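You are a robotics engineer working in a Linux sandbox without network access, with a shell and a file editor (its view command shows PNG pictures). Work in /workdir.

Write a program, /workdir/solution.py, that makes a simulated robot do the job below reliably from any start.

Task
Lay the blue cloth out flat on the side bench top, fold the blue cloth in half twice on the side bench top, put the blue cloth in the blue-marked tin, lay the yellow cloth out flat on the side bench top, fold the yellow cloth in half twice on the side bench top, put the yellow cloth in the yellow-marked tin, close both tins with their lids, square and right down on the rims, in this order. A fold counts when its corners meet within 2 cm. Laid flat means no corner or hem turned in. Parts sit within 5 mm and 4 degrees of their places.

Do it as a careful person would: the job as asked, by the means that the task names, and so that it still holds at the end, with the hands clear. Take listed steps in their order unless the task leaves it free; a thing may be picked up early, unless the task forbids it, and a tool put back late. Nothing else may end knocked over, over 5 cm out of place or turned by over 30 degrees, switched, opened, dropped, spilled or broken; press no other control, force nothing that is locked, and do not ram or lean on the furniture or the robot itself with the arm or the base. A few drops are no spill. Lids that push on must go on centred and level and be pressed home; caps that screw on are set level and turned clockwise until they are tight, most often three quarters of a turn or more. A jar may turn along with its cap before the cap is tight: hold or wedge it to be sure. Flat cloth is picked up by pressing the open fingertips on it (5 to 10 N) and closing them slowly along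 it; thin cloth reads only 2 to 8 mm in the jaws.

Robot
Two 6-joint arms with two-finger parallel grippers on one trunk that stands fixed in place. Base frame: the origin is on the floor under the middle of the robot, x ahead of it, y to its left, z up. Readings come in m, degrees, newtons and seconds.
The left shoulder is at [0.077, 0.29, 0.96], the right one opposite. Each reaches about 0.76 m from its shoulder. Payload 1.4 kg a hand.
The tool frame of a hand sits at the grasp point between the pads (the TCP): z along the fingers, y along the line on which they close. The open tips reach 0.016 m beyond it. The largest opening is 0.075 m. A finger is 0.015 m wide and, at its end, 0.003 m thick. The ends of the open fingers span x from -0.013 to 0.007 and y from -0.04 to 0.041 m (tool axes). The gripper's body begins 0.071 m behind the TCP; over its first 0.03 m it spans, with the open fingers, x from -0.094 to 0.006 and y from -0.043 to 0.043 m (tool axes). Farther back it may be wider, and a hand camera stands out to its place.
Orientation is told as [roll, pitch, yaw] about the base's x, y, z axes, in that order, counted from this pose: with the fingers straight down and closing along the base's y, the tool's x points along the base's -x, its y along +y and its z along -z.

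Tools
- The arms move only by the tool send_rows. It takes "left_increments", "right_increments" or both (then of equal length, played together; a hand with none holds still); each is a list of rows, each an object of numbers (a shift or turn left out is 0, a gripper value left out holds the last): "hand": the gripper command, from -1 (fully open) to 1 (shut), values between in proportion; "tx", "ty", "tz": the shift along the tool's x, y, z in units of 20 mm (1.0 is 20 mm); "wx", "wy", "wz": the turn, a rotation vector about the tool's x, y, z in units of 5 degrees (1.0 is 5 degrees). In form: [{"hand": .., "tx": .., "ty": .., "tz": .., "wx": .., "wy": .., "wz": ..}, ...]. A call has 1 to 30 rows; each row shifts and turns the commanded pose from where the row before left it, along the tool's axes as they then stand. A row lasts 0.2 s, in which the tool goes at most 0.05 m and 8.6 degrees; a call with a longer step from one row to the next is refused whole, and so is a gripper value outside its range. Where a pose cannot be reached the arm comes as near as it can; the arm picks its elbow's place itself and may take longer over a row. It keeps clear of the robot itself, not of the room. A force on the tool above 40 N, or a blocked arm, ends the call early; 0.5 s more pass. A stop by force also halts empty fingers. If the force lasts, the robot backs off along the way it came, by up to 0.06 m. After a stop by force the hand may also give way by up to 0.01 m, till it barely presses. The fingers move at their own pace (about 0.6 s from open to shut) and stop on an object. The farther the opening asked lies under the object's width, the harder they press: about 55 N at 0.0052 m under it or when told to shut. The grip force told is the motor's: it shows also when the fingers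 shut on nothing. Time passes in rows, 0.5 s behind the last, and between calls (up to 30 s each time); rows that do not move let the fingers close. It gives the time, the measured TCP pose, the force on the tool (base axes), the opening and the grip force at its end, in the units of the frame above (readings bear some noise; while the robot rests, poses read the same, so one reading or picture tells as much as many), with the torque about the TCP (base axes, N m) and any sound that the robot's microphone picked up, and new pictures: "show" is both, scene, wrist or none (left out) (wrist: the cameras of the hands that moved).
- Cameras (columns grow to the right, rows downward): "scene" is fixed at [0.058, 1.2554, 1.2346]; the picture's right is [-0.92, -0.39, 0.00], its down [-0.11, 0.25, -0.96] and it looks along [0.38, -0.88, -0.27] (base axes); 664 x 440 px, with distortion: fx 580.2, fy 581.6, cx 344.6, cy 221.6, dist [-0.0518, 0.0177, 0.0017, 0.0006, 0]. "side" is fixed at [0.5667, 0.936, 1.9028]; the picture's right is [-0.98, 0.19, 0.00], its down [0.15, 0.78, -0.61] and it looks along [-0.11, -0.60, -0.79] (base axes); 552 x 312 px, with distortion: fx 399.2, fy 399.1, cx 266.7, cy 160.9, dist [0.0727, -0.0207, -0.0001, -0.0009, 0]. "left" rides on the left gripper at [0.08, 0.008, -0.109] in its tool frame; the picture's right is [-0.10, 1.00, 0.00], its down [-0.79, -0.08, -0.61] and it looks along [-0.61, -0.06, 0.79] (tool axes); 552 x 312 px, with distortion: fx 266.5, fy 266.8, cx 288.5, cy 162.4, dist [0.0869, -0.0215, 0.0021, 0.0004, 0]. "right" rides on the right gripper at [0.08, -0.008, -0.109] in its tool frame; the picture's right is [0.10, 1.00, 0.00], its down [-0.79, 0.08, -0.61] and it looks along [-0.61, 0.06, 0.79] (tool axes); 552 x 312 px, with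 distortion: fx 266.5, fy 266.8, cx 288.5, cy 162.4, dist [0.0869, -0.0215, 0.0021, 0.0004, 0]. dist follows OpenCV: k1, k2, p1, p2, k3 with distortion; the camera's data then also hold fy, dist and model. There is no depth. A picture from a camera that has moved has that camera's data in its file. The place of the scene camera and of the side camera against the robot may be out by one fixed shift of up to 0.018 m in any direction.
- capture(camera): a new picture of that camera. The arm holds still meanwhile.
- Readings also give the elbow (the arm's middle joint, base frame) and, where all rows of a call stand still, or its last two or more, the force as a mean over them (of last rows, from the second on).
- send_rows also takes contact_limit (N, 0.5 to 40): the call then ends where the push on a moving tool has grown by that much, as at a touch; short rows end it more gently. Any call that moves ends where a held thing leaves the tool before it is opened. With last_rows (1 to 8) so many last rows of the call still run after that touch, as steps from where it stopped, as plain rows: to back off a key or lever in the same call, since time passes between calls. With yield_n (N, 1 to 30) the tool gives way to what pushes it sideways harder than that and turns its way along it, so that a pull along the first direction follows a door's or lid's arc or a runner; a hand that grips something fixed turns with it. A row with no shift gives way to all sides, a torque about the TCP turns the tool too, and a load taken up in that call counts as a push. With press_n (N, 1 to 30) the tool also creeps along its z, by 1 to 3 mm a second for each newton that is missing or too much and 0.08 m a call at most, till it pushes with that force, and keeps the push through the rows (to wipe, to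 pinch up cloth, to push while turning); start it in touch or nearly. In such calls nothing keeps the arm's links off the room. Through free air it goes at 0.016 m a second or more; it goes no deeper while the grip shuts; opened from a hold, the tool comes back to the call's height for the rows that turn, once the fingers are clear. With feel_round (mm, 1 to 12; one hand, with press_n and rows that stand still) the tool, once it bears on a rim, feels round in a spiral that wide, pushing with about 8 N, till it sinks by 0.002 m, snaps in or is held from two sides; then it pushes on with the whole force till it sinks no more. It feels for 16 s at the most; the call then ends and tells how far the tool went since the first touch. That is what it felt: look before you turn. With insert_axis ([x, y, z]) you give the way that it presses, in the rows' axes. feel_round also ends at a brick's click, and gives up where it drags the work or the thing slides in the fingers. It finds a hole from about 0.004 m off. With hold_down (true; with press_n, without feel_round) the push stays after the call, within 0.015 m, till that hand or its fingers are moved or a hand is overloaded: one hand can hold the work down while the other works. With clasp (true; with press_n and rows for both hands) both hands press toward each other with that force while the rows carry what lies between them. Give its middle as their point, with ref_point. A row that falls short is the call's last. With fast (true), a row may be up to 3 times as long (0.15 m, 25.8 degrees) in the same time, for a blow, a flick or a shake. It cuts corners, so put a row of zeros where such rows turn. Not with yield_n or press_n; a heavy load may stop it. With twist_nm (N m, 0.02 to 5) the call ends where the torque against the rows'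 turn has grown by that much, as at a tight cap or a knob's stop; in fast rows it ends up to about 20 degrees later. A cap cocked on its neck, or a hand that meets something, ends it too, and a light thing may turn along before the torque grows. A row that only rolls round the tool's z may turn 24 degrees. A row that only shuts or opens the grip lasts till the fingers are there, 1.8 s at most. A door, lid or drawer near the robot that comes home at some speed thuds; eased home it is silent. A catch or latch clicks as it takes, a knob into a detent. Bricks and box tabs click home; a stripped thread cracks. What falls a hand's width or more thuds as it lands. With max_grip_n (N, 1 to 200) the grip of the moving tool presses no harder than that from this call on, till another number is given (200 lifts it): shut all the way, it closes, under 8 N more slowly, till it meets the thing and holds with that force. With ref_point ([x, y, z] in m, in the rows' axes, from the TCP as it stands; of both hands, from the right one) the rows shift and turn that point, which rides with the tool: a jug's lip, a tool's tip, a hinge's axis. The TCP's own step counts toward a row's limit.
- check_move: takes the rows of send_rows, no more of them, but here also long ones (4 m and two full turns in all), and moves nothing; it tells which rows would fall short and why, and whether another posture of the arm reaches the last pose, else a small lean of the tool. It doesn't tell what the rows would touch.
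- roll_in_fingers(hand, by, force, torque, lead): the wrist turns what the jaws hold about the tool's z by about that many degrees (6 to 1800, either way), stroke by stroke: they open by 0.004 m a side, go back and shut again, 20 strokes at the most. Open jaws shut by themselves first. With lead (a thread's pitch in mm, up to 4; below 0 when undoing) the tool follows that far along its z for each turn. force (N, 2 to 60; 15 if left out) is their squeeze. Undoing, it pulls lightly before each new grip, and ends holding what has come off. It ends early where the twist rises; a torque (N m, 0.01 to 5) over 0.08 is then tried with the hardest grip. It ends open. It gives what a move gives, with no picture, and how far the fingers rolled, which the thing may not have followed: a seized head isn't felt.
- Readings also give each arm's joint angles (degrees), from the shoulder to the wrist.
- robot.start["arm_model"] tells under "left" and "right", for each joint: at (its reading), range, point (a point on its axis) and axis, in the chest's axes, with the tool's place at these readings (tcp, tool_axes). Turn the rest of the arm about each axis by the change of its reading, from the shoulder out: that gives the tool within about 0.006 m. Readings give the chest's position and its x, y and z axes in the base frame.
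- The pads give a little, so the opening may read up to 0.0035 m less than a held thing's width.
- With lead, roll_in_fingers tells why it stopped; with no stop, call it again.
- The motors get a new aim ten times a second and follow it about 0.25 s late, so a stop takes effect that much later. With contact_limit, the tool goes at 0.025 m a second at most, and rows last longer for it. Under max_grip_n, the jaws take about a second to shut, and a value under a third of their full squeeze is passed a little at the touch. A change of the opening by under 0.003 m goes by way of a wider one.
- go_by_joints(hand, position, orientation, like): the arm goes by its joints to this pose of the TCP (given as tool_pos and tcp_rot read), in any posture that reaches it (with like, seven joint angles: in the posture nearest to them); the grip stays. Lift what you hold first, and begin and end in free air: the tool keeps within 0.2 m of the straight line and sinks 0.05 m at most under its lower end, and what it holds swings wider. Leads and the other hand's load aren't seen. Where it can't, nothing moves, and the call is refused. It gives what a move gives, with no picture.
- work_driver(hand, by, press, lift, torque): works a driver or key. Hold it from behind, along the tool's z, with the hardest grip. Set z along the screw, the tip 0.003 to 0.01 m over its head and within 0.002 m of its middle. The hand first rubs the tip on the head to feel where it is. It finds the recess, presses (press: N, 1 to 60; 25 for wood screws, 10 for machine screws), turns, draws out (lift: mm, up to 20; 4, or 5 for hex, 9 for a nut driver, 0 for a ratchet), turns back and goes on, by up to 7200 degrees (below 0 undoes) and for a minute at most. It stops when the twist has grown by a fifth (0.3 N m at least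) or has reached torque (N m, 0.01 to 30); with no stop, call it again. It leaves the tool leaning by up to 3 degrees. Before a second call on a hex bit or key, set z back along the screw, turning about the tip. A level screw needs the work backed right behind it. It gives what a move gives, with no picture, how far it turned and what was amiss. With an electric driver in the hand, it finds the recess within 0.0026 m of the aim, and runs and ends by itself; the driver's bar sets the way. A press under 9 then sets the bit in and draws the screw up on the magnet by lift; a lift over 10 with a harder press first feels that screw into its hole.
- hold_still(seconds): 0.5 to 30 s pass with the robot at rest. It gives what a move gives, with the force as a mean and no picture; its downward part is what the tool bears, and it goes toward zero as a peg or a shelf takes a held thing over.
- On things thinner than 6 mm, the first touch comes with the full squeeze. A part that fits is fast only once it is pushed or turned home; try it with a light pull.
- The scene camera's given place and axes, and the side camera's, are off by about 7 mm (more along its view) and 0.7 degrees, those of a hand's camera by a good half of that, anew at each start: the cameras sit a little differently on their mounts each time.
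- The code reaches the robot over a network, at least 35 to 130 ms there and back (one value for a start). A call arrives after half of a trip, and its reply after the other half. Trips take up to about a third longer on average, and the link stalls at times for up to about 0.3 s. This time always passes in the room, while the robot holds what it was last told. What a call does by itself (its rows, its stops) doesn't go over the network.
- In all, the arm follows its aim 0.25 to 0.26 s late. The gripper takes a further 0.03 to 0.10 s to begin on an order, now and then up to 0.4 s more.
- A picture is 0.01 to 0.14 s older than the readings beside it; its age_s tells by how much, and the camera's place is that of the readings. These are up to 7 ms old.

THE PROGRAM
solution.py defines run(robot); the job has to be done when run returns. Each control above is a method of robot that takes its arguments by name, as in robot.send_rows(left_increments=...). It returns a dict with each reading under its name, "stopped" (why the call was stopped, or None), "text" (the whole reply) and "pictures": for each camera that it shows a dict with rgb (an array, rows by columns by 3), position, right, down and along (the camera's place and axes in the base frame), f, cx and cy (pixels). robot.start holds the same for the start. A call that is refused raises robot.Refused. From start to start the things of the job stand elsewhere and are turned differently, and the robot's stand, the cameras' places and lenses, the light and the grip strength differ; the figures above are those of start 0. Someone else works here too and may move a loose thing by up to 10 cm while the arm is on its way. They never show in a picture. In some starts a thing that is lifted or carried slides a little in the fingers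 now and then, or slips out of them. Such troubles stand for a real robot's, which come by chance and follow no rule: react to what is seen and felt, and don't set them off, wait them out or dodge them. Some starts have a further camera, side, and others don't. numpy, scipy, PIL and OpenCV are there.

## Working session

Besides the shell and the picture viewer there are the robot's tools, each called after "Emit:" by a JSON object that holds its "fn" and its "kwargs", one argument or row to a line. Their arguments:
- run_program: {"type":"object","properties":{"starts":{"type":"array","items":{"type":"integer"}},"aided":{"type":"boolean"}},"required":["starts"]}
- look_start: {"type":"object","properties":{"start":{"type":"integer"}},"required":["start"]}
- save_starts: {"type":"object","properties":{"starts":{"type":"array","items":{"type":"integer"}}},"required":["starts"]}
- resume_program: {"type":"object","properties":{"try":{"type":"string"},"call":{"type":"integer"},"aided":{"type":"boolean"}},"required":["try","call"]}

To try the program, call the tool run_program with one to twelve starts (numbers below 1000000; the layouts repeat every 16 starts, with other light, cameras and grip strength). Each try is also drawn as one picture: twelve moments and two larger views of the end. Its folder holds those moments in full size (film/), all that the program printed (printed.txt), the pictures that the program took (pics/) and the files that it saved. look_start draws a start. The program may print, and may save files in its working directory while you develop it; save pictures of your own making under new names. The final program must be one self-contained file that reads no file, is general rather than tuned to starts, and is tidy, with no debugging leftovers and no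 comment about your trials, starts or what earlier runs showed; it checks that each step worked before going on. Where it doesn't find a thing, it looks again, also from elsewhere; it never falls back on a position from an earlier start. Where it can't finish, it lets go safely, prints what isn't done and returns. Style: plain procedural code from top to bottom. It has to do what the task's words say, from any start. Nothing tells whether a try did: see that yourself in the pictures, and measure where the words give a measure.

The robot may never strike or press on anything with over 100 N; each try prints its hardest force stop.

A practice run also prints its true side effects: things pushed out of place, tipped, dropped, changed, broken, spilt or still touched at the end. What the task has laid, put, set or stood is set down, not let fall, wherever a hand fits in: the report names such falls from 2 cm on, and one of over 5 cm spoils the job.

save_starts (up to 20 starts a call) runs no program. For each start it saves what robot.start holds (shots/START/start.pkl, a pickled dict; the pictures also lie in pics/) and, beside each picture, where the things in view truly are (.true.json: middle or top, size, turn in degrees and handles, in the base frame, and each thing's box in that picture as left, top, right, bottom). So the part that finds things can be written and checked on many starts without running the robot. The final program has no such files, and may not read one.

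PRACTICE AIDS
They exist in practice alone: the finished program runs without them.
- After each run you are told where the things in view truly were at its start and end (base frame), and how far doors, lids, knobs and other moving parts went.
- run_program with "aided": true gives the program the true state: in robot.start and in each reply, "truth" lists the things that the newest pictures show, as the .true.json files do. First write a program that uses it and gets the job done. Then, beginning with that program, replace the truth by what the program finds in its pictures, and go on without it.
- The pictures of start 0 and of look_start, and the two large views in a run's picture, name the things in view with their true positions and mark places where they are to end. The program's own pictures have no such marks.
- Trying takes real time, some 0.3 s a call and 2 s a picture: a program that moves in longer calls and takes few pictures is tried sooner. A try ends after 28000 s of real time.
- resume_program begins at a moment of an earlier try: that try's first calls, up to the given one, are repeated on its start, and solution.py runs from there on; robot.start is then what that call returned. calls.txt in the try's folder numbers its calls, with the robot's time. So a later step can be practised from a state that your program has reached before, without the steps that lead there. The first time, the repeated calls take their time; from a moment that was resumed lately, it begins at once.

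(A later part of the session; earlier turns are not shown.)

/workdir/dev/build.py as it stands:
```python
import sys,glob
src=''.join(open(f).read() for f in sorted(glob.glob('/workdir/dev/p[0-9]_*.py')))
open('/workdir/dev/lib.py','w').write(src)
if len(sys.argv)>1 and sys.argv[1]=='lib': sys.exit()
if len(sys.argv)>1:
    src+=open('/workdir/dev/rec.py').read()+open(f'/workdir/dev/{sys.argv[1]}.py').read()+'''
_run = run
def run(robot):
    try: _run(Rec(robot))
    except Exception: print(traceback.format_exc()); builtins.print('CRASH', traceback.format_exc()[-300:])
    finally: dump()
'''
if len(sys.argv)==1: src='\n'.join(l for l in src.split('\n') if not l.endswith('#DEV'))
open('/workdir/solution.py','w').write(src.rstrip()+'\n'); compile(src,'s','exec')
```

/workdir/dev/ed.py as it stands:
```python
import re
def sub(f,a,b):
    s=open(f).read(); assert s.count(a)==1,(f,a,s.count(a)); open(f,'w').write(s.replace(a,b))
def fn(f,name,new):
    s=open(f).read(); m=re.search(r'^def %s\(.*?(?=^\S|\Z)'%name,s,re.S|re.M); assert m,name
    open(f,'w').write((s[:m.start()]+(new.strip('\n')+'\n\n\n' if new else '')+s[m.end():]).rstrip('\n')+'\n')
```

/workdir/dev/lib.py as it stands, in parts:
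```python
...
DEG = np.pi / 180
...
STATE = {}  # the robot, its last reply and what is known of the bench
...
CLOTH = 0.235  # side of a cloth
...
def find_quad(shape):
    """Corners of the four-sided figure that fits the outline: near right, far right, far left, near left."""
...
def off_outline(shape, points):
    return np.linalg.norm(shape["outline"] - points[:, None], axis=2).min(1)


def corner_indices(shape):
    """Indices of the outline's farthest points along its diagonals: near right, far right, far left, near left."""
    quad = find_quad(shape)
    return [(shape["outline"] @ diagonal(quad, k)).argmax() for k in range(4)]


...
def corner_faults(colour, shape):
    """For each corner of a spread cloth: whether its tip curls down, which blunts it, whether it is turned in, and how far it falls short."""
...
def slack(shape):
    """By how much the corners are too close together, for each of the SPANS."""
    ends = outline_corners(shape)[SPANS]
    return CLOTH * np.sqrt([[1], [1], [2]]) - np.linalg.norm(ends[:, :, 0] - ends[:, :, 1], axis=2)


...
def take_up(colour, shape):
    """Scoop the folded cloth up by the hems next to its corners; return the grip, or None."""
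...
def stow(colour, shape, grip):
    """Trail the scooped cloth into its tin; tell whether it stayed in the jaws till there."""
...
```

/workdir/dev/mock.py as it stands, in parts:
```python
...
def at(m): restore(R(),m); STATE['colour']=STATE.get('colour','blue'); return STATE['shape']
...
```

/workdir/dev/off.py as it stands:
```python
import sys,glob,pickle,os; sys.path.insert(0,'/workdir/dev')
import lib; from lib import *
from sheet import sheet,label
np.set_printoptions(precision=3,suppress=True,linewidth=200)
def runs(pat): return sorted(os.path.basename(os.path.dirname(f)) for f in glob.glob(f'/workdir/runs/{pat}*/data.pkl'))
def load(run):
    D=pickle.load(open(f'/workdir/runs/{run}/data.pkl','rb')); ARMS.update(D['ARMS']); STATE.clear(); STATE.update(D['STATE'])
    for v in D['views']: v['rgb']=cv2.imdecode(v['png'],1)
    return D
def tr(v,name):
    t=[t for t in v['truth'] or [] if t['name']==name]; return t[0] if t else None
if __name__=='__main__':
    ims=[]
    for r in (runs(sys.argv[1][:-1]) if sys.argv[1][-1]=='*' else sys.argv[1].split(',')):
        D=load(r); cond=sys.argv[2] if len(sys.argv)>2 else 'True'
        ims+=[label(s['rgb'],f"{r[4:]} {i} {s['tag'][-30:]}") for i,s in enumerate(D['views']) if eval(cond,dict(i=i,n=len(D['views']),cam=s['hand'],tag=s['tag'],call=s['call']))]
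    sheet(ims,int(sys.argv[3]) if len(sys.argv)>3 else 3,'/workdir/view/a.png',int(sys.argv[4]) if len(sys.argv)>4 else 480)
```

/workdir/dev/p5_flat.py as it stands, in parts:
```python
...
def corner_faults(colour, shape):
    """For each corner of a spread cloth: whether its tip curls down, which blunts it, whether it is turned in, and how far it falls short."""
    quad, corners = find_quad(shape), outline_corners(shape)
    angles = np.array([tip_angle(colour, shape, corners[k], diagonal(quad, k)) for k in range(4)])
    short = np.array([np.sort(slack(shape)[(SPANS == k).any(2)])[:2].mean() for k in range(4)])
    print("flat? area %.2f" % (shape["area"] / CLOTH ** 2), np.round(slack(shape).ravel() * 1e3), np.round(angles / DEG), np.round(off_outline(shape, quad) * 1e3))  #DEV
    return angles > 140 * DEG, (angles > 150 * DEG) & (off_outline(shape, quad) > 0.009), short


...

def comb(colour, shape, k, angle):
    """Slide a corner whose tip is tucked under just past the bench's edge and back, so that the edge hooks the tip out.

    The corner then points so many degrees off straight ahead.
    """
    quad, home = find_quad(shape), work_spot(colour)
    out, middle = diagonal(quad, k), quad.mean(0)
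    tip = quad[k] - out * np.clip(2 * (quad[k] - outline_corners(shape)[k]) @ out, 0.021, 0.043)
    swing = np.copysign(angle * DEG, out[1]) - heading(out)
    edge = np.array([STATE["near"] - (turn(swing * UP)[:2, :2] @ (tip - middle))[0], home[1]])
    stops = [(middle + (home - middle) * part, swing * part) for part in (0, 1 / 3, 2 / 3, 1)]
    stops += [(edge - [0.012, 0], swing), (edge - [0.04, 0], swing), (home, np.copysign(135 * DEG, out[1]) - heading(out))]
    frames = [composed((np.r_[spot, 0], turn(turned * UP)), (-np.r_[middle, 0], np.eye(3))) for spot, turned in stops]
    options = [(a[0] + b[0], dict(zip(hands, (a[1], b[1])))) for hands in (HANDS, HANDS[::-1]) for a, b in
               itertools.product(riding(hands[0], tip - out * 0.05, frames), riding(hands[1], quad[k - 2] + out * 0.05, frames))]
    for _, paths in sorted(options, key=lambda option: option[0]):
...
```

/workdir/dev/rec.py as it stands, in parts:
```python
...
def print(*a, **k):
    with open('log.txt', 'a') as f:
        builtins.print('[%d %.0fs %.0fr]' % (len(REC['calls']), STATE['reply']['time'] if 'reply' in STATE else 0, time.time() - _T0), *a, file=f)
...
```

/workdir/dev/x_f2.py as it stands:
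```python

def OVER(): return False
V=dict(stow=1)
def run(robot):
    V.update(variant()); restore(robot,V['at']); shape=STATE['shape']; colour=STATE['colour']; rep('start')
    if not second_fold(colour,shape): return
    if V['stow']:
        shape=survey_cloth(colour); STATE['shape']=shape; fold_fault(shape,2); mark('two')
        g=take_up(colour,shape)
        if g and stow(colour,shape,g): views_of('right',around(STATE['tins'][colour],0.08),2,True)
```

```bash
cd /workdir/dev; python3 - <<'E'
s=open('x_f2.py').read()
s=s.replace("if stow(colour,shape): views","g=take_up(colour,shape)\n        if g and stow(colour,shape,g): views")
open('x_f2.py','w').write(s)
E
python3 build.py x_f2; echo "at='082_start3/mark_196.pkl'" > queue.txt; cat p3_cloth.py
```

```text
# ---------------------------------------------------------------- seeing cloth

CLOTH = 0.235  # side of a cloth
TIN, TIN_HEIGHT = 0.168, 0.04
MAP_STEP = 0.001
SEAM = {"blue": 0.04, "yellow": 0.025}  # least contrast of the seam along a hem


def cloth_pixels(view, colour):
    """Mask of the pixels that are more than half cloth of this colour."""
    red, green, blue = np.moveaxis(np.log(cv2.GaussianBlur(view["rgb"].astype(np.float32), (0, 0), 0.8) + 4), 2, 0)
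    if colour == "blue":
        return (blue - red > 0.03) & grown(opened(tint(view, colour), 2), 3)
    wood = np.median(np.r_[0.3, (green - blue)[tint(view, "wood")][::10]])
    return (green - blue > wood + 0.24) & grown(opened(tint(view, colour), 2), 13)


def cloth_and_ground(view, colour):
    """Masks of the pixels that show this cloth and of those that show what it lies on."""
    clear = ~grown(ARMS[view["hand"]]["fingers"], 7)
    own = cloth_pixels(view, colour)
    ground = grown(opened((tint(view, "wood") | tint(view, COLOURS[colour == "blue"])) & ~own, 2), 5)
    return own & clear, ground & ~own & clear


def in_tins(points, margin):
    """Mask of the points that lie over a tin or within the margin of one."""
    a, b = STATE["tins"].values()
    along = unit(b - a)
    off = points[..., :2] - (a + b) / 2
    return (np.abs(off @ along) < (distance(a, b) + TIN) / 2 + margin) & (np.abs(off @ [-along[1], along[0]]) < TIN / 2 + margin)


def find_bench(views):
    """Note the x of the bench's near and far edge, where the wood's warm colour begins and ends."""
    points = grid(np.mean(list(STATE["tins"].values()), axis=0) + [0, 0.18], 0.42, 0.002)[:, 180:240]
    steps, seen = 0, 0
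    for view in views:
        clear = sample(view, ~grown(ARMS[view["hand"]]["fingers"] | tint(view, "blue") | tint(view, "yellow"), 9), points) > 0.99
        warmth = sample(view, np.log((view["rgb"][..., 0] + 10.0) / (view["rgb"][..., 2] + 10.0)), points)
        steps += ((warmth[4:] - warmth[:-4]) * clear[4:] * clear[:-4]).sum(1)
        seen += (clear[4:] * clear[:-4]).sum(1)
    steps, x, half = ndimage.gaussian_filter1d(steps / (seen + 60), 1), points[2:-2, 0, 0], len(points) // 2
    STATE["near"], STATE["far"] = x[steps[:half].argmax()], x[half + steps[half:].argmin()]


def cloth_shape(views, colour, middle, half=0.26, height=0.001, step=MAP_STEP):
    """The cloth's footprint as the views agree on it, or None."""
    points = grid(middle, half, step, height)
    cloth, bare = np.sum([[sample(view, mask, points) for mask in cloth_and_ground(view, colour)] for view in views], axis=0)
    share = cloth / np.maximum(cloth + bare, 0.9)
    mask = cv2.GaussianBlur(share, (0, 0), 0.8) > 1 - 0.5 / np.sqrt(np.maximum(cloth + bare, 1))
    parts = blobs(closed(mask, 3) & ~in_tins(points, 0.0), 0.0008 / step ** 2)
    if not parts:
        return None
    contour = max(cv2.findContours(parts[0].astype(np.uint8), cv2.RETR_EXTERNAL, cv2.CHAIN_APPROX_NONE)[0], key=len)[:, 0]
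    ring = ndimage.gaussian_filter1d(points[contour[:, 1], contour[:, 0], :2], 1.0, axis=0, mode="wrap")
    ring = np.vstack([ring, ring[:1]])
    length = np.r_[0, np.cumsum(np.linalg.norm(np.diff(ring, axis=0), axis=1))]
    outline = np.stack([np.interp(np.arange(0, length[-1], 0.001), length, ring[:, k]) for k in (0, 1)], -1)
    filled = ndimage.binary_fill_holes(parts[0])
    return dict(outline=outline, points=points[..., :2], mask=filled, area=filled.sum() * step ** 2,
                middle=points[filled][:, :2].mean(0), bare=bare)


def cross(a, b):
    return a[..., 0] * b[..., 1] - a[..., 1] * b[..., 0]


def fit_line(points):
    """A point on the best line, its direction from the first point to the last, and the scatter about it."""
    middle = points.mean(0)
    way = np.linalg.svd(points - middle, full_matrices=False)[2][0]
    return middle, way * np.sign(way @ (points[-1] - points[0])), cross(points - middle, way).std()


def meeting(a, b):
    """Where two lines (point, direction) meet."""
    return a[0] + a[1] * cross(b[0] - a[0], b[1]) / (cross(a[1], b[1]) or 1e-9)


def along_ring(values, width, axis=0):
    return ndimage.gaussian_filter1d(np.asarray(values, float), width, axis=axis, mode="wrap")


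def stitch_brightness(view, colour):
    """A picture in which the pale thread stands out from the cloth."""
    return np.log(view["rgb"] @ ([0.6, 0.4, 0.0] if colour == "blue" else [0.0, 0.3, 0.7]) + 5)


def stitching(view, colour, outline):
    """For each point of the outline, the contrast of a hem's seam just inside it, and how well the view shows that."""
    tangent = np.roll(outline, -4, 0) - np.roll(outline, 4, 0)
    inward = np.c_[-tangent[:, 1], tangent[:, 0], np.zeros(len(outline))] / np.linalg.norm(tangent, axis=1)[:, None]
    points = np.c_[outline, np.full(len(outline), STATE["bench_z"] + 0.001)]
    depths = np.arange(-0.008, 0.008, 0.0005)[:, None, None]
    cloth = cloth_pixels(view, colour)
    edge = along_ring(0.008 - sample(view, cloth, points + depths * inward).sum(0) * 0.0005, 2)
    across = points + (depths + 0.006 + edge[:, None]) * inward
    shown = sample(view, ~grown(ARMS[view["hand"]]["fingers"], 5), across).min(0) * (np.abs(edge) < 0.007)
    profile = along_ring(sample(view, stitch_brightness(view, colour), across), 4, axis=1)
    ridge = (profile[11:19] - np.maximum(profile[6:14], profile[16:24])).max(0)
    way = view["place"] - points
    return ridge, ndimage.minimum_filter1d(shown, 13, mode="wrap") * way[:, 2] * 0.25 ** 3 / (way * way).sum(1) ** 2


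def read_hems(shape, views, colour):
    """Mark the points of the outline that are hem and not fold."""
    ridge, weight = np.array([stitching(view, colour, shape["outline"]) for view in views]).transpose(1, 0, 2)
    shape["views"], shape["shown"] = views, weight.sum(0)
    shape["seam"] = (np.clip(ridge / SEAM[colour], -1, 3) * weight).sum(0) / (shape["shown"] + 0.01)
    shape["hem"] = shape["seam"] > 0.8


def find_vertices(shape):
    """Indices of the outline's kinks, and the angle by which it turns left at each of its points."""
    outline = shape["outline"]
    ahead, behind = np.roll(outline, -12, 0) - outline, outline - np.roll(outline, 12, 0)
    bend = along_ring(np.arctan2(cross(behind, ahead), (ahead * behind).sum(1)), 1)
    size = np.abs(bend)
    return np.nonzero((size > 35 * DEG) & (size == ndimage.maximum_filter1d(size, 17, mode="wrap")))[0], bend


def find_corners(shape):
    """Indices of the cloth's own corners on the outline: two hems meet there at about a right angle."""
    vertices, bend = find_vertices(shape)
    return [k for k in vertices if 60 * DEG < bend[k] < 112 * DEG
            and all(shape["hem"].take(k + way * np.arange(8, 20), mode="wrap").mean() > 0.5 for way in (1, -1))]


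def find_hems(shape):
    """Stretches (first index, last index) of the outline that run along one hem."""
    count = len(shape["outline"])
    hem = ndimage.grey_closing(shape["hem"].astype(np.uint8), 19, mode="wrap") > 0
    hem[find_vertices(shape)[0]] = False
    breaks = np.nonzero(~hem)[0]
    return [(first, last) for first, last in zip(breaks, np.roll(breaks, -1)) if (last - first) % count > 30]


def plan_views(hand, targets, count, sharp):
    """Poses from which the hand's camera sees the targets steeply and from different sides; sharp asks for near ones."""
    rng = STATE["chance"]
    middle = (targets.min(0) + targets.max(0)) / 2
    points = np.c_[targets, np.full(len(targets), STATE["bench_z"])]
    out = heading(middle - ARMS[hand]["base"][:2])
    clear = np.pad(~grown(ARMS[hand]["fingers"], 25)[12:-12, 12:-12], 12).astype(np.float32)
    options = []
    for _ in range(2500):
        aim = above(middle + rng.uniform(0, 0.7) * (targets[rng.integers(len(targets))] - middle), 0)
        upright = aim, attitude(out + rng.uniform(-100, 100) * DEG, rng.uniform(-36, 10) * DEG)
        rotation = leant(upright, max(rng.uniform(-20, 45), 0) * DEG, out)[1]
        pose = viewing_pose(hand, aim, rng.uniform(0.21, 0.45), rotation, rng.uniform(-0.36, -0.2))
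        if pose[0][2] < STATE["bench_z"] + CLEAR + 0.005 or leeway(hand, pose) < 2.5 * DEG:
            continue
        view = dict(ARMS[hand]["lens"])
        view["place"], view["axes"] = lens_pose(hand, pose)
        reach = np.linalg.norm(view["place"] - points, axis=1)
        steep = (view["place"][2] - aim[2]) / reach
        options.append((pose, view["place"], sample(view, clear, points[None])[0] * steep * (0.21 / reach) ** (1.5 if sharp else 0.3)))
        if len(options) == 250:
            break
    poses, places, wanted = [], [], np.ones(len(targets))
    for _ in range(count if options else 0):
        pose, place, seen = max(options, key=lambda o: (o[2] @ wanted) * (0.1 + min([0.12] + [distance(o[1], p) for p in places])))
        poses.append(pose)
        places.append(place)
        wanted *= np.exp(-2.5 * seen)
    poses.sort(key=lambda pose: solve(hand, pose)[5])
    return poses if ARMS[hand]["joints"][5] < 0 else poses[::-1]


def views_of(hand, targets, count, sharp=False):
    return [look(hand) for pose in plan_views(hand, targets, count, sharp) if travel({hand: pose}, gaps={hand: OPEN}, rest=2)]


def around(middle, radius):
    return np.array([middle[:2] + radius * toward(angle) for angle in np.arange(0, 360, 20) * DEG])


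def survey_cloth(colour, height=0.001):
    """Look at the cloth until all of its outline has been seen from close by."""
    targets, views, shape = STATE["cloths"][colour], [], None
    for count in (2, 3, 2, 2):
        views += views_of("left", targets, count, shape is not None)
        middle, rough = (targets.mean(0), True) if shape is None else (shape["middle"], False)
        shape = cloth_shape(views, colour, middle, height=height) if views else None
        if shape is None:
            search_bench()
            targets = STATE["cloths"][colour]
            continue
        read_hems(shape, views, colour)
        STATE["cloths"][colour] = targets = shape["outline"][::20]
        if not rough:
            targets = shape["outline"][shape["shown"] < 0.05][::8]
            if len(targets) < 8:
                break
    return shape


def find_cloths(views):
    """Note roughly where the cloths lie."""
    middle = np.mean(list(STATE["tins"].values()), axis=0)
    for colour in COLOURS:
        shape = cloth_shape(views, colour, middle + [0, 0.35], 0.5, 0.01, 0.004)
        if shape is not None:
            STATE["cloths"][colour] = shape["outline"][::25]


def search_bench():
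    """Sweep the left hand's camera along the bench for the cloths."""
    x = (STATE["near"] + STATE["far"]) / 2
    y = max(tin[1] for tin in STATE["tins"].values())
    find_cloths([view for spot in ([x - 0.1, y + 0.3], [x - 0.1, y + 0.52], [x + 0.08, y + 0.5])
                 for view in views_of("left", around(np.array(spot), 0.15), 1)])
```

Emit:
{"fn": "resume_program", "kwargs": {
  "try": "082_start3",
  "call": 196,
  "aided": true
}}

```text
start 3: the program ran to its end; ended at 529 s after 94 calls; force stops 0; side effects: none; picture: runs/087_start3/film.png
truly, at the start (base frame, m): blue cloth middle [0.424, 0.277, 0.746], its own corners [[0.38, 0.375, 0.731], [0.444, 0.299, 0.731], [0.45, 0.131, 0.749], [0.364, 0.331, 0.731]], 36% lying open; side bench top top [0.534, -0.04, 0.73], turned -90.0 degrees; blue-marked tin top [0.404, -0.22, 0.733], turned -90.0 degrees; yellow cloth middle [0.658, 0.287, 0.741], its own corners [[0.542, 0.34, 0.734], [0.587, 0.294, 0.731], [0.758, 0.257, 0.731], [0.744, 0.356, 0.731]], 39% lying open; yellow-marked tin top [0.586, -0.22, 0.733], turned -90.0 degrees; square tin lid middle [0.422, -0.431, 0.747], turned -99.0 degrees; square tin lid middle [0.666, -0.428, 0.747], turned -169.0 degrees; strapped tin pair middle [0.495, -0.22, 0.75], turned -90.0 degrees
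truly, at the end (base frame, m): blue cloth middle [0.411, -0.23, 0.739], its own corners [[0.357, -0.177, 0.735], [0.356, -0.18, 0.742], [0.358, -0.163, 0.738], [0.355, -0.181, 0.737]], 26% lying open; side bench top top [0.534, -0.04, 0.73], turned -90.0 degrees; blue-marked tin top [0.404, -0.22, 0.733], turned -90.0 degrees; yellow cloth middle [0.658, 0.287, 0.741], its own corners [[0.542, 0.34, 0.734], [0.587, 0.294, 0.731], [0.758, 0.257, 0.731], [0.744, 0.356, 0.731]], 39% lying open; yellow-marked tin top [0.586, -0.22, 0.733], turned -90.0 degrees; square tin lid middle [0.422, -0.431, 0.747], turned -99.0 degrees; square tin lid middle [0.666, -0.428, 0.747], turned -169.0 degrees; strapped tin pair middle [0.495, -0.22, 0.75], turned -90.0 degrees
```

```bash
cd /workdir/dev; cat ../runs/087_start3/log.txt | cut -c1-220; nproc
```

```text
[0 0s 0r] VARIANT at='082_start3/mark_196.pkl'
[1 375s 1r] start pairs 5 [334,198,1]+[-5,-2,0] 9 [342,-44,5]+[-5,-6,4] top 14 0.52
[4 381s 6r]    follow [1 0] 0.98
[10 391s 17r] rock left gap 47.0 tilt -0.3 outer -42,-0.6 inner 5,-0.8 F 1,9 T 0.19
[11 392s 22r] rock left gap 47.0 tilt 4.5 outer -43,-2.7 inner 4,1.1 F 4,10 T -0.23
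[11 392s 22r] NOTE tilt -0.2
[12 394s 26r] rock left gap 47.0 tilt 2.0 outer -42,-2.7 inner 5,-1.0 F 2,9 T -0.01
[14 400s 46r]   pinch left [ 0.37 -0.05] yaw 2 lean 0 corner 2 off 41 gap 2.3 tilt 7.2 outer 6,-0.8 inner 9,-0.5 F -5,8 T -0.02
[16 402s 53r] pinched pairs 9 [333,194,1]+[-6,-7,0] 24 [348,-11,15]+[12,-2,21] top 36 0.44 [364,-11,6]2.3
[18 404s 62r] left behind 0 264
[19 404s 63r] peeled pairs 9 [333,194,1]+[-5,-8,0] 24 [350,38,86]+[11,0,21] top 107 0.36 [367,36,76]2.3
[21 408s 76r]    follow [ 1 -1] 0.95
[22 408s 77r] over all 87 at [342,171] [[-9,24,1],[5,-28,60],[16,-14,75],[-13,17,1]] top 82 0.26 [364,135,52]2.3
[23 410s 83r] NOTE track [ 0. -2.] [ 1. -1.]
[26 414s 94r] off all 20 at [335,193] [[-3,2,1],[7,-8,12],[2,11,7],[-6,-5,1]] top 30 0.25
[28 420s 108r] smooth gap 70.2 tilt 0.6 outer 0,2.2 inner 71,2.9 F 2,2 T -0.06
[30 422s 112r] fold2 all 18 at [332,189] [[0,1,1],[2,-6,6],[3,11,5],[-4,-5,2]] top 28 0.26
[37 432s 134r] drawn all 18 at [339,90] [[0,1,1],[2,-7,6],[2,11,4],[-5,-6,2]] top 31 0.26 [397,5,1]0.0
[48 449s 154r] extent 2 [123. 130.] fill 0.92
[49 450s 155r] MARK two 245
[56 466s 169r] tins moved [-2.  -0.5] 0.3 [0.2   0.265 0.377 0.384]
[59 470s 172r]    follow [2 4] 0.93
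[65 480s 184r] rock right gap 52.8 tilt -0.3 outer -52,3.6 inner 1,3.3 F 2,12 T 0.21
[66 481s 188r] rock right gap 52.8 tilt 4.3 outer -53,1.3 inner 0,5.2 F 5,12 T -0.32
[66 481s 188r] NOTE tilt -0.1
[67 483s 193r] rock right gap 52.8 tilt 2.2 outer -52,1.1 inner 0,3.1 F 3,12 T 0.07
[68 489s 215r] move cut short: stopped in row 28 (right hand): the held thing left the tool; the commanded pose is now the measured one
[71 492s 226r]   pinch right [0.39 0.09] yaw -9 lean 19 corner 0 off 31 gap 2.9 tilt 5.9 outer -0,2.5 inner 2,2.8 F -3,11 T -0.01
[73 494s 235r] pinched all 22 at [353,72] [[3,5,12],[-3,-10,27],[-1,3,20],[0,1,12]] top 36 0.21 [380,53,10]2.9
[75 496s 248r] left behind 0 264
[76 496s 249r] peeled all 24 at [341,14] [[1,5,72],[-4,-11,87],[0,3,81],[3,3,69]] top 97 0.16 [369,-4,71]2.9
[80 507s 291r] in all 22 at [346,-178] [[4,7,19],[-2,-11,31],[-1,3,26],[-1,1,16]] top 40 0.21 [376,-190,15]2.9
[84 511s 301r] off all 19 at [337,-168] [[2,2,5],[-2,-7,17],[3,10,22],[-2,-5,14]] top 28 0.24
[86 518s 317r] smooth gap 70.5 tilt 0.3 outer 2,9.0 inner 72,9.4 F 2,10 T 0.09
[88 519s 321r] stowed all 18 at [353,-167] [[1,-2,5],[0,-5,12],[1,12,8],[-1,-6,7]] top 25 0.26
[88 519s 321r] tin [ 399. -212.]
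[94 529s 329r] cpu 3
2
```

```bash
cd /workdir/dev; cat mock.py; sed -n 1,80p rec.py | cut -c1-260; cat O; ls ../runs/085_start39 | head -30
```

```text
# dry run of motion code with an ideal robot; shapes come from recorded marks
import sys,os,pickle; os.makedirs('/tmp/m_start0',exist_ok=True); os.chdir('/tmp/m_start0'); open('log.txt','w')
exec(open('/workdir/solution.py').read())
class R:
    Refused=KeyError; start=dict(pictures={})
    def send_rows(s,**k):
        r=dict(STATE['reply'],stopped=None,text=''); n=0
        for h in HANDS:
            if h+'_increments' not in k: continue
            n=len(k[h+'_increments']); assert all(np.isfinite(list(x.values())).all() for x in k[h+'_increments'])
            p,m=chain(h,ARMS[h]['joints'])[1]; r[h+'_tool_pos']=p; r[h+'_tcp_rot']=Rotation.from_matrix(m@FINGERS_DOWN).as_euler('xyz',degrees=True); r[h+'_finger_gap']=max(ARMS[h]['gap'],.002)
            if leeway(h,aimed(h))<-DEG: print('LEEWAY',h,leeway(h,aimed(h))/DEG,[f.name for f in traceback.extract_stack()[-5:-1]])
        if clearance({})<.02: print('CLEAR',clearance({}))
        r['time']+=n*.2+.6; return r
    def hold_still(s,**k): return STATE['reply']
def approach(hand,colour,grip): return travel({hand:closing_pose(grip,0,.06)},gaps={hand:distance(*grip['bite'])}) and move({hand:closing_pose(grip,0,.02)})
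truth=lambda *a,**k:None; look=lambda *a:None
def at(m): restore(R(),m); STATE['colour']=STATE.get('colour','blue'); return STATE['shape']
exec(sys.stdin.read())
builtins.print(open('log.txt').read())

# ================= DEV ONLY =================
import os, pickle, time, sys, traceback, builtins, copy
REC = dict(views=[], calls=[], notes=[])
START = int(os.getcwd().split('start')[-1].split('_')[0]) if 'start' in os.getcwd() else -1
_T0 = time.time()
def print(*a, **k):
    with open('log.txt', 'a') as f:
        builtins.print('[%d %.0fs %.0fr]' % (len(REC['calls']), STATE['reply']['time'] if 'reply' in STATE else 0, time.time() - _T0), *a, file=f)
np.set_printoptions(precision=3, suppress=True, linewidth=200)
class Rec:
    def __init__(s, robot): s.r = robot; s.start = robot.start; s.Refused = robot.Refused
    def __getattr__(s, name):
        def call(**k):
            try: out = getattr(s.r, name)(**k)
            except s.r.Refused:
                print('refused',name); raise
            REC['calls'].append(dict(name=name, out={a: b for a, b in out.items() if a not in ('pictures', 'text', 'truth')}, cmd={h:ARMS[h]['command'] for h in ARMS},by=[f.name for f in traceback.extract_stack()[-6:-1]]))
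            if name == 'capture': REC['truth'] = out.get('truth')
            for line in out['text'].splitlines():
                if 'sound' in line or 'heard' in line or 'short' in line: print('   >>', line[:200])
            return out
        return call
_look = look
def keep(v, tag):
    d = {k: x for k, x in v.items() if k != 'rgb'}
    d.update(png=cv2.imencode('.png', v['rgb'])[1], tag=tag, colour=STATE.get('colour'), truth=REC.get('truth'), call=len(REC['calls']), time=STATE['reply']['time']); v['id'] = d['id'] = len(REC['views']); REC['views'].append(d)
def look(hand, tag=None):
    v = _look(hand); v['truth'] = REC.get('truth')
    keep(v, tag or '/'.join(f.name for f in traceback.extract_stack()[-4:-1] if f.name[0] != '<')); return v
def snap(cam, tag=''):
    v = dict(STATE['robot'].capture(camera=cam)['pictures'][cam]); v['hand'] = cam; keep(v, tag); return v
def truth(name, cam='side', tag=None):
    for c in (cam, 'scene'):
        if c not in STATE['robot'].start['pictures'] and c == 'side' and not REC.get('resumed'): continue
        if tag: snap(c, tag)
        else: STATE['robot'].capture(camera=c)
        t = [t for t in REC['truth'] or [] if t['name'] == name]
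        if t: return t if 'lid' in name else t[0]
def mark(name):
    STATE['reply'] = STATE['robot'].hold_still(seconds=0.5)
    n = len(REC['calls']) + REC.get('base', 0)
    pickle.dump(dict(ARMS=ARMS, STATE={k: v for k, v in STATE.items() if k not in ('robot', 'survey')}, n=n), open(f'mark_{n}.pkl', 'wb')); print('MARK', name, n)
def restore(robot, path):
    d = pickle.load(open('/workdir/runs/' + path, 'rb')); ARMS.update(d['ARMS']); STATE.update(d['STATE'], robot=robot); STATE.setdefault('tried',[]); STATE.setdefault('stretches',0); STATE.setdefault('combings',0); STATE.setdefault('deeper',0); STATE.setdefau
def dump():
    print('cpu %.0f'%time.process_time())
    pickle.dump(dict(REC, ARMS=ARMS, STATE={k: v for k, v in STATE.items() if k not in ('robot', 'survey')}), open('data.pkl', 'wb'))
def frame_fix(robot):
    T={t['name']:t for t in robot.start.get('truth') or []}
    if 'blue-marked tin' not in T or 'yellow-marked tin' not in T: return
    a,b=(np.array(T[c+'-marked tin']['top'][:2]) for c in COLOURS); p,q=(STATE['tins'][c] for c in COLOURS)
    R=turn(UP*(heading(q-p)-heading(b-a)))[:2,:2]; STATE['fix']=(R,(p+q)/2-R@(a+b)/2)
def mine(P):
    P=np.array(P,float); R,t=STATE['fix']; return np.concatenate([P[...,:2]@R.T+t,P[...,2:]-0.73],-1)
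def DEV(tag,grip=None):
    if grip is not None and 'target' not in grip: return
    t=truth(STATE['colour']+' cloth',tag=None if grip is not None else tag,cam='side' if grip is not None else 'scene') if 'fix' in STATE else None
    c=np.full((4,3),np.nan) if t is None else mine(t['own_corners'])
    if grip is not None:
        d=np.linalg.norm(c[:,:2]-grip['target'],axis=1); r=STATE['reply']
        print('  pinch',tag,np.round(grip['target'],2),'yaw %.0f lean %.0f'%(grip['yaw']/DEG,np.arccos(-grip['rotation'][2,2]*.99999)/DEG),'corner',d.argmin(),'off %.0f'%(d.min()*1e3),fingers(tag,grip['bite'][1] if grip['layers'] else np.mean(grip['bite'],0),u
    elif t is not None and tag!='taut': print(tag,'open',t['lies_open'],'top %.0f'%((t['top_z']-.73)*1e3),'sides',np.round(np.linalg.norm(c-np.roll(c,1,0),axis=1)*1e3),'diag',np.round(np.linalg.norm(c[:2]-c[2:],axis=1)*1e3),'z',np.round(c[:,2]*1e3))
    return t
_cloth_shape=cloth_shape
def cloth_shape(views,*a,**k):
    s=_cloth_shape(views,*a,**k); REC.setdefault('shapes',[]).append(([v.get('id') for v in views],a,k,sys._getframe(1).f_code.co_name)); return s
def begin(robot):
    set_up(robot); calibrate(); frame_fix(robot); find_bench(STATE['survey']); park(['right']); search_bench(); print('bench',STATE['near'],STATE['far'],{c:o.mean(0) for c,o in STATE['cloths'].items()}); mark('cal')
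def rep(tag):
    n=STATE['colour']+' cloth'; t=truth(n,cam='scene',tag=tag) or truth(n) or truth(n,cam='right')
    if not t: return print(tag,'no truth')
    c=mine(t['own_corners'])*1e3; d=np.linalg.norm(c[:,None]-c,axis=2); I=lambda v:str(np.round(v).astype(int).tolist()).replace(' ','')
    if d.max()>130:
        P=min([((0,1),(3,2)),((0,3),(1,2))],key=lambda P:d[P[0]]+d[P[1]]); P=sorted(P,key=lambda p:-c[p[0],1]); s='pairs '+' '.join('%.0f %s+%s'%(d[p],I(c[p[0]]),I(c[p[1]]-c[p[0]])) for p in P)
    else: s='all %.0f at %s %s'%(d.max(),I(c.mean(0)[:2]),I(c-np.r_[c.mean(0)[:2],0]))
    print(tag,s,'top %.0f'%((t['top_z']-.73)*1e3),t.get('lies_open'),*[I((tip_of(measured(h))-above([0,0],0))*1e3)+'%.1f'%(STATE['reply'][h+'_finger_gap']*1e3) for h in HANDS if ARMS[h]['gap']==0])
    return t
def MARK(plan):
    STATE['plan']=plan; rep('pinched'); mark('pinched'); return True
#!/usr/bin/env python3
import sys,re
for s in sys.argv[2:]:
    out='== '+s
    for l in open(f'/workdir/runs/{sys.argv[1]}_start{s}/log.txt'):
        m=re.match(r'\[(\d+) (\d+)s \d+r\] *(.*)',l)
        if not m: out+='\n'+l.rstrip() if 'Error' in l else ''; continue
        t=re.sub(r'\[ +','[',re.sub(r' +',' ',re.sub(r'\.(?=[ \]])','',m[3]))).replace('-0 ','0 ')
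        if t.startswith('state'):
            a=float(t.split()[2]); out+=('\n' if a>.78 else ' |')+'%s S%.0f'%(int(m[1])+1,a*100)+(' z'+t.split(' z ')[1] if a>.78 else '')
        elif t.startswith('flat?'):
            g=re.findall(r'\[(.*?)\]',t); out+=' w%d a[%s] g[%s]'%(max(map(int,g[0].split())),g[1],g[2])
        elif t.startswith('plan'): out+=' P%s/%.0f'%(t.split()[2].replace('-1','-').replace('1','+'),float(t.split()[4]))
        elif "isn't where" in t: out+=' IS'+''.join(x[0] for x in t.split()[-2:])
        elif t.startswith('stroked'): out+=' str'
        elif t.startswith('pinch '): out+=' '+t.split()[1][0]+t.split('gap ')[1].split()[0]
        elif t=='laid': out+=' L'
        elif t.startswith('comb'): out+=' comb'+t.split()[1]
        elif t.startswith(('fold1','drawn','stowed')): out+='\n   '+t.split(' top')[0]
        elif t.startswith(('no stance','extent','left behind','in tin','laid back','COLOUR','lid corners','NOTE','not done','all steps')): out+=' '+t.replace('extent','E').replace('left behind','LB')
        elif 'cut short' in t and 'left the tool' not in t: out+=' CUT'+('F' if 'force' in t else 'R')
    print(out)
calls.txt
data.pkl
film
film.png
log.txt
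mark_101.pkl
mark_148.pkl
mark_198.pkl
mark_257.pkl
mark_301.pkl
mark_353.pkl
mark_410.pkl
mark_456.pkl
mark_504.pkl
mark_545.pkl
mark_584.pkl
mark_628.pkl
mark_669.pkl
mark_708.pkl
mark_755.pkl
mark_80.pkl
pics
printed.txt
solution.py
```

```bash
cd /workdir/dev; python3 build.py x_all; cat > /tmp/q.py <<'E'
import glob,re
P=builtins.print
for s in (34,39,45,47,36,37,38,40):
    ms=sorted(glob.glob('/workdir/runs/085_start%d/mark_*.pkl'%s),key=lambda p:int(re.findall(r'\d+',p)[-1]))
    for m in ms:
        try: sh=at(m.replace('/workdir/runs/',''))
        except Exception as e: continue
        if sh is None or sh['area']<.68*CLOTH**2: continue
        cu,tu,short=corner_faults(STATE['colour'],sh)
        seam=[min(sh['hem'].take(i+w*np.arange(8,40),mode='wrap').mean() for w in (1,-1)) for i in corner_indices(sh)]
        P(s,m.split('_')[-1][:-4],'%.2f'%(sh['area']/CLOTH**2),'w%.0f'%(slack(sh).max()*1e3),'t',''.join('T' if a else 'c' if b else '.' for a,b in zip(tu,cu)),'short',np.round(short*1e3).astype(int),'seam',np.round(np.array(seam)*10).astype(int),'off',np.round(off_outline(sh,find_quad(sh))*1e3).astype(int))
E
python3 mock.py < /tmp/q.py | grep -v "^\[" ; ls ../runs | grep 085
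```

```text
34 131 0.95 w30 t .c.. short [-1 16 -3  1] seam [10  9 10 10] off [2 4 4 7]
34 158 0.98 w27 t .c.. short [-6 10 -6  0] seam [10  8 10 10] off [0 5 3 6]
34 207 0.97 w20 t .c.. short [ 7 13  4  4] seam [10  9 10 10] off [1 9 3 1]
34 249 1.06 w-1 t .c.. short [-6 -6 -7 -5] seam [10 10 10 10] off [0 4 0 1]
34 279 1.06 w3 t .c.. short [-5 -8 -6 -7] seam [10  9 10 10] off [2 3 0 2]
34 532 0.79 w103 t ..TT short [21 32 56 32] seam [10  3  0  8] off [10 22 29 20]
34 577 0.73 w102 t .TT. short [38 47 25 33] seam [ 0  0  7 10] off [16 19 17  2]
34 622 0.90 w72 t ..TT short [ 4 21 42 14] seam [10  9  0  6] off [ 4 10 23 19]
34 652 0.88 w74 t ...T short [31 20 39 36] seam [ 1 10  0  7] off [20 16 17 21]
34 714 0.89 w59 t ..cT short [24 24 31 39] seam [10  5  0  2] off [14 19  7 19]
34 754 0.88 w70 t .... short [14 15 36 30] seam [10 10  0  5] off [15 13  7 14]
39 257 0.90 w79 t c.T. short [24  4 14 -4] seam [ 0 10  2 10] off [ 4 12 17 14]
39 301 0.88 w67 t ..T. short [30 -3 13 -6] seam [ 0  7  4 10] off [ 2 11 14  7]
39 353 0.90 w62 t c.T. short [34  2 10  4] seam [ 0 10  4 10] off [ 2  9 17 14]
39 410 0.92 w72 t T.T. short [32 14 16  0] seam [ 2  6  1 10] off [21  6 21 19]
39 456 0.89 w66 t ..T. short [24 13 25  2] seam [ 0 10  1 10] off [17  7 10 11]
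39 504 0.96 w58 t c.T. short [24 -2 11 -5] seam [ 0 10  5 10] off [19 11 15  6]
39 545 0.98 w42 t .T.. short [-2 20  1  4] seam [10  0 10 10] off [ 4 21  7  5]
39 584 0.97 w44 t T.c. short [24  2  6  4] seam [ 0 10  5 10] off [22  9  7  4]
39 628 0.99 w38 t T... short [21  0  3  0] seam [ 0 10 10 10] off [22  3  6  3]
39 669 1.01 w32 t T... short [17  0  3  0] seam [ 5 10  4 10] off [24  3  7  3]
39 708 1.03 w26 t T... short [14 -2  1  0] seam [ 0  7 10 10] off [25  3  5  3]
39 755 0.99 w55 t T... short [15  0  0 -5] seam [ 0 10  8 10] off [23  2  8  5]
45 231 0.69 w78 t T..c short [58 36 33 55] seam [ 0 10  0  0] off [26  8  3  5]
45 275 0.74 w66 t T... short [56 31 24 44] seam [ 0 10  0  0] off [28  5  4  3]
45 323 0.84 w101 t T..c short [31 10 21 39] seam [ 2 10  5  0] off [31  9 16  8]
45 369 0.93 w55 t T... short [28 10 17 18] seam [ 0 10 10 10] off [27  8  8 11]
45 411 1.00 w50 t T... short [14  8  5 -2] seam [ 0 10  7 10] off [28  4  5  7]
45 454 1.02 w26 t T... short [21  6  4  9] seam [ 3 10 10 10] off [28  3  6  7]
45 500 0.94 w39 t T... short [34 20  8 18] seam [ 2  8 10 10] off [29  5  9  6]
45 541 1.01 w31 t T.c. short [20 11  5 10] seam [ 0  4 10 10] off [28  6  9  4]
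45 583 1.01 w34 t T... short [18  9  4  9] seam [ 0  7 10 10] off [27  5  9  5]
45 627 1.02 w37 t T... short [18  3  1  3] seam [ 0 10  6 10] off [26  4  7  6]
45 667 1.02 w30 t T... short [19  4  1  4] seam [ 2 10 10 10] off [28  2  5  5]
45 707 1.01 w26 t T... short [22  8  4  9] seam [ 3 10 10 10] off [27  2  8  6]
45 753 1.02 w38 t T... short [12 -1  1  1] seam [ 0 10 10 10] off [27  3  4  6]
45 795 1.01 w35 t T... short [17  5  5  6] seam [ 2 10 10 10] off [27  3  6  5]
47 143 0.72 w82 t T.T. short [54 50 50 54] seam [ 0 10  0  0] off [25  4 32  0]
47 186 0.99 w43 t ..T. short [ 5  2 16 -3] seam [10 10  0 10] off [ 6  4 20  8]
47 224 0.96 w25 t .... short [ 6  3  5 20] seam [10 10 10  8] off [8 7 2 6]
47 264 1.03 w3 t .... short [-1 -5 -2 -3] seam [10 10 10 10] off [1 1 1 2]
47 498 0.80 w58 t cT.. short [15 25 21 19] seam [0 4 7 0] off [5 9 2 0]
47 542 0.78 w63 t T.T. short [47 31 33 43] seam [10  6  0  0] off [11  9 30  2]
47 591 0.77 w82 t c.T. short [37 22 46 50] seam [10  1  0  0] off [ 8 14 26  2]
47 639 0.86 w60 t .c.c short [19  9 15 24] seam [10  1  0  1] off [ 7 11  8  1]
47 685 0.83 w61 t .... short [16 15 19 23] seam [10  2  0  0] off [8 9 0 1]
47 729 0.83 w62 t .... short [15 18 19 27] seam [10  8  0  0] off [8 8 4 0]
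47 772 0.81 w64 t .... short [20 15 30 36] seam [10  3  0  0] off [ 8 11  3  4]
36 229 0.96 w28 t ..c. short [ 9  9 10  0] seam [10  9 10 10] off [ 2  6  7 11]
36 269 1.00 w14 t .... short [ 5  1  3 -1] seam [10 10 10 10] off [1 3 5 7]
36 298 1.02 w5 t .... short [ 2  1  0 -2] seam [10 10 10 10] off [2 3 5 6]
36 565 0.81 w54 t T... short [35 30 23 28] seam [ 0  1 10 10] off [23  4  6  3]
36 606 0.97 w14 t .... short [11 10  7  9] seam [ 4 10 10 10] off [13  3  7  3]
36 644 1.03 w1 t .... short [-6 -8  0 -7] seam [10  9 10 10] off [3 0 2 0]
38 135 1.00 w27 t T... short [ 5  9  4 13] seam [ 8  8 10  0] off [16  6  5  9]
38 173 1.01 w23 t .... short [2 8 1 7] seam [10  7 10 10] off [12  6  2  6]
38 213 1.08 w-0 t .... short [-6 -6 -4 -7] seam [ 8 10 10 10] off [6 4 0 3]
38 541 0.75 w67 t cT.T short [34 29 54 57] seam [10  0 10  0] off [ 3 13 18 12]
38 587 0.92 w51 t ...T short [ 8 17 21 21] seam [6 8 8 0] off [ 8  7  2 29]
38 628 1.01 w29 t .c.T short [ 3  9 11 13] seam [10  9  2  0] off [ 5  8  6 26]
38 667 1.01 w14 t ...c short [ 9 10  6  2] seam [10  4  4 10] off [ 5  6  6 14]
38 707 1.03 w9 t .... short [1 6 2 1] seam [10  6  0 10] off [ 3  3  8 11]
40 228 0.86 w63 t .T.. short [21 28 12 13] seam [ 0  3  7 10] off [ 6 17  1  7]
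40 286 0.98 w28 t .T.. short [ 6 13  5  6] seam [10  2 10 10] off [10 18  1  1]
40 326 0.92 w43 t .... short [23  7  3  7] seam [ 6  7 10 10] off [ 7  0  5 10]
40 354 0.94 w42 t .... short [17  3 -2  1] seam [10  8 10 10] off [7 1 4 7]
40 402 1.00 w17 t .... short [10  2  6  5] seam [10 10  8 10] off [10  3  5  5]
40 442 1.05 w-1 t .... short [-6 -3 -4 -6] seam [10 10  9 10] off [2 1 2 2]
40 687 0.99 w18 t .... short [ 5  6 10  2] seam [10  8  0  4] off [3 0 9 7]
40 731 1.06 w-2 t .... short [-7 -5 -7 -6] seam [ 9  9  6 10] off [1 0 6 2]

085_start32
085_start33
085_start34
085_start36
085_start38
085_start39
085_start40
085_start41
085_start43
085_start45
085_start46
085_start47
```

```bash
cd /workdir/dev; for f in p4_hold p5_flat p6_fold p8_run; do cp $f.py old/${f}_m.py; done; python3 - <<'E'
from ed import *
f='p5_flat.py'
sub(f,'''    print("flat? area''','''    seam = np.array([min(shape["hem"].take(k + way * np.arange(8, 40), mode="wrap").mean() for way in (1, -1)) for k in corner_indices(shape)])
    print("flat? area''')
sub(f,'''(angles > 150 * DEG) & (off_outline(shape, quad) > 0.009), short''','''(angles > 150 * DEG) & (off_outline(shape, quad) > 0.009) | (seam < 0.15) & (short > 0.018), short''')
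sub(f,"0.021, 0.043)","0.021, 0.043) - out * deeper")
sub(f,'def comb(colour, shape, k, angle):','def comb(colour, shape, k, angle, deeper):')
E
grep -n "def comb" -A12 p5_flat.py; python3 ortho.py '085:39,45' "True" 6 260 2>&1 | tail -3; cat ortho.py | head -30
```

```text
228:def comb(colour, shape, k, angle, deeper):
229-    """Slide a corner whose tip is tucked under just past the bench's edge and back, so that the edge hooks the tip out.
230-
231-    The corner then points so many degrees off straight ahead.
232-    """
233-    quad, home = find_quad(shape), work_spot(colour)
234-    out, middle = diagonal(quad, k), quad.mean(0)
235-    tip = quad[k] - out * np.clip(2 * (quad[k] - outline_corners(shape)[k]) @ out, 0.021, 0.043) - out * deeper
236-    swing = np.copysign(angle * DEG, out[1]) - heading(out)
237-    edge = np.array([STATE["near"] - (turn(swing * UP)[:2, :2] @ (tip - middle))[0], home[1]])
238-    stops = [(middle + (home - middle) * part, swing * part) for part in (0, 1 / 3, 2 / 3, 1)]
239-    stops += [(edge - [0.012, 0], swing), (edge - [0.04, 0], swing), (home, np.copysign(135 * DEG, out[1]) - heading(out))]
240-    frames = [composed((np.r_[spot, 0], turn(turned * UP)), (-np.r_[middle, 0], np.eye(3))) for spot, turned in stops]
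from off import *
def mine(P):
    P=np.array(P,float); R,t=STATE['fix']; return P[...,:2]@R.T+t
def surveys(D):
    S=[s for s in D['shapes'] if s[3]=='survey_cloth']
    return [s for s,n in zip(S,S[1:]+[None]) if n is None or n[0][0]!=s[0][0]]
def ortho(D,s,half=0.15,px=300):
    V=[D['views'][i] for i in s[0]]; col=s[1][0]; sh=cloth_shape(V,*s[1],**s[2])
    if sh is None: return np.zeros((px,px,3),np.uint8),None,V
    mid=(sh['outline'].min(0)+sh['outline'].max(0))/2; half=min(half,np.ptp(sh['outline'],axis=0).max()/2+0.02); step=2*half/px; P=grid(mid,half,step,0.002)
    W=[];I=[]
    for v in V:
        way=v['place']-P; w=sample(v,np.pad(~grown(ARMS[v['hand']]['fingers'],9)[2:-2,2:-2],2),P)*(way[...,2]*.25**3/(way*way).sum(2)**2)**6
        im=sample(v,v['rgb'],P); im*=170/np.median(v['rgb'][tint(v,col)].max(1)) if tint(v,col).any() else 1
        W.append(w[...,None]); I.append(im)
    im=np.clip((np.array(I)*W).sum(0)/(np.sum(W,0)+1e-20),0,255).astype(np.uint8)[:px,:px].copy()
    t=[tr(v,col+' cloth') for v in V]; t=[x for x in t if x]
    if t and 'fix' in STATE:
        for c in mine(t[-1]['own_corners']):
            r,cc=(c-P[0,0,:2])/step; cv2.circle(im,(int(cc),int(r)),2,(255,0,0),-1)
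    return np.ascontiguousarray(im[::-1,::-1]),sh,V
if __name__=='__main__':
    ims=[]; cols=int(sys.argv[3]); px=int(sys.argv[4])
    for r in (runs(sys.argv[1][:-1]) if sys.argv[1][-1]=='*' else [sys.argv[1][:3]+'_start'+x for x in sys.argv[1][4:].split(',')]):
        D=load(r); S=surveys(D)
        for i,s in enumerate(S):
            if eval(sys.argv[2],dict(i=i,n=len(S),call=D['views'][s[0][-1]]['call'],tag=D['views'][s[0][-1]]['tag'],col=s[1][0])):
                im,sh,V=ortho(D,s,px=px); ims.append(label(im,f"{r[9:]} #{i} [{V[-1]['call']}]"))
    sheet(ims,cols,'/workdir/view/a.png',px)cp: cannot create regular file 'old/p4_hold_m.py': No such file or directory
cp: cannot create regular file 'old/p5_flat_m.py': No such file or directory
cp: cannot create regular file 'old/p6_fold_m.py': No such file or directory
cp: cannot create regular file 'old/p8_run_m.py': No such file or directory
```

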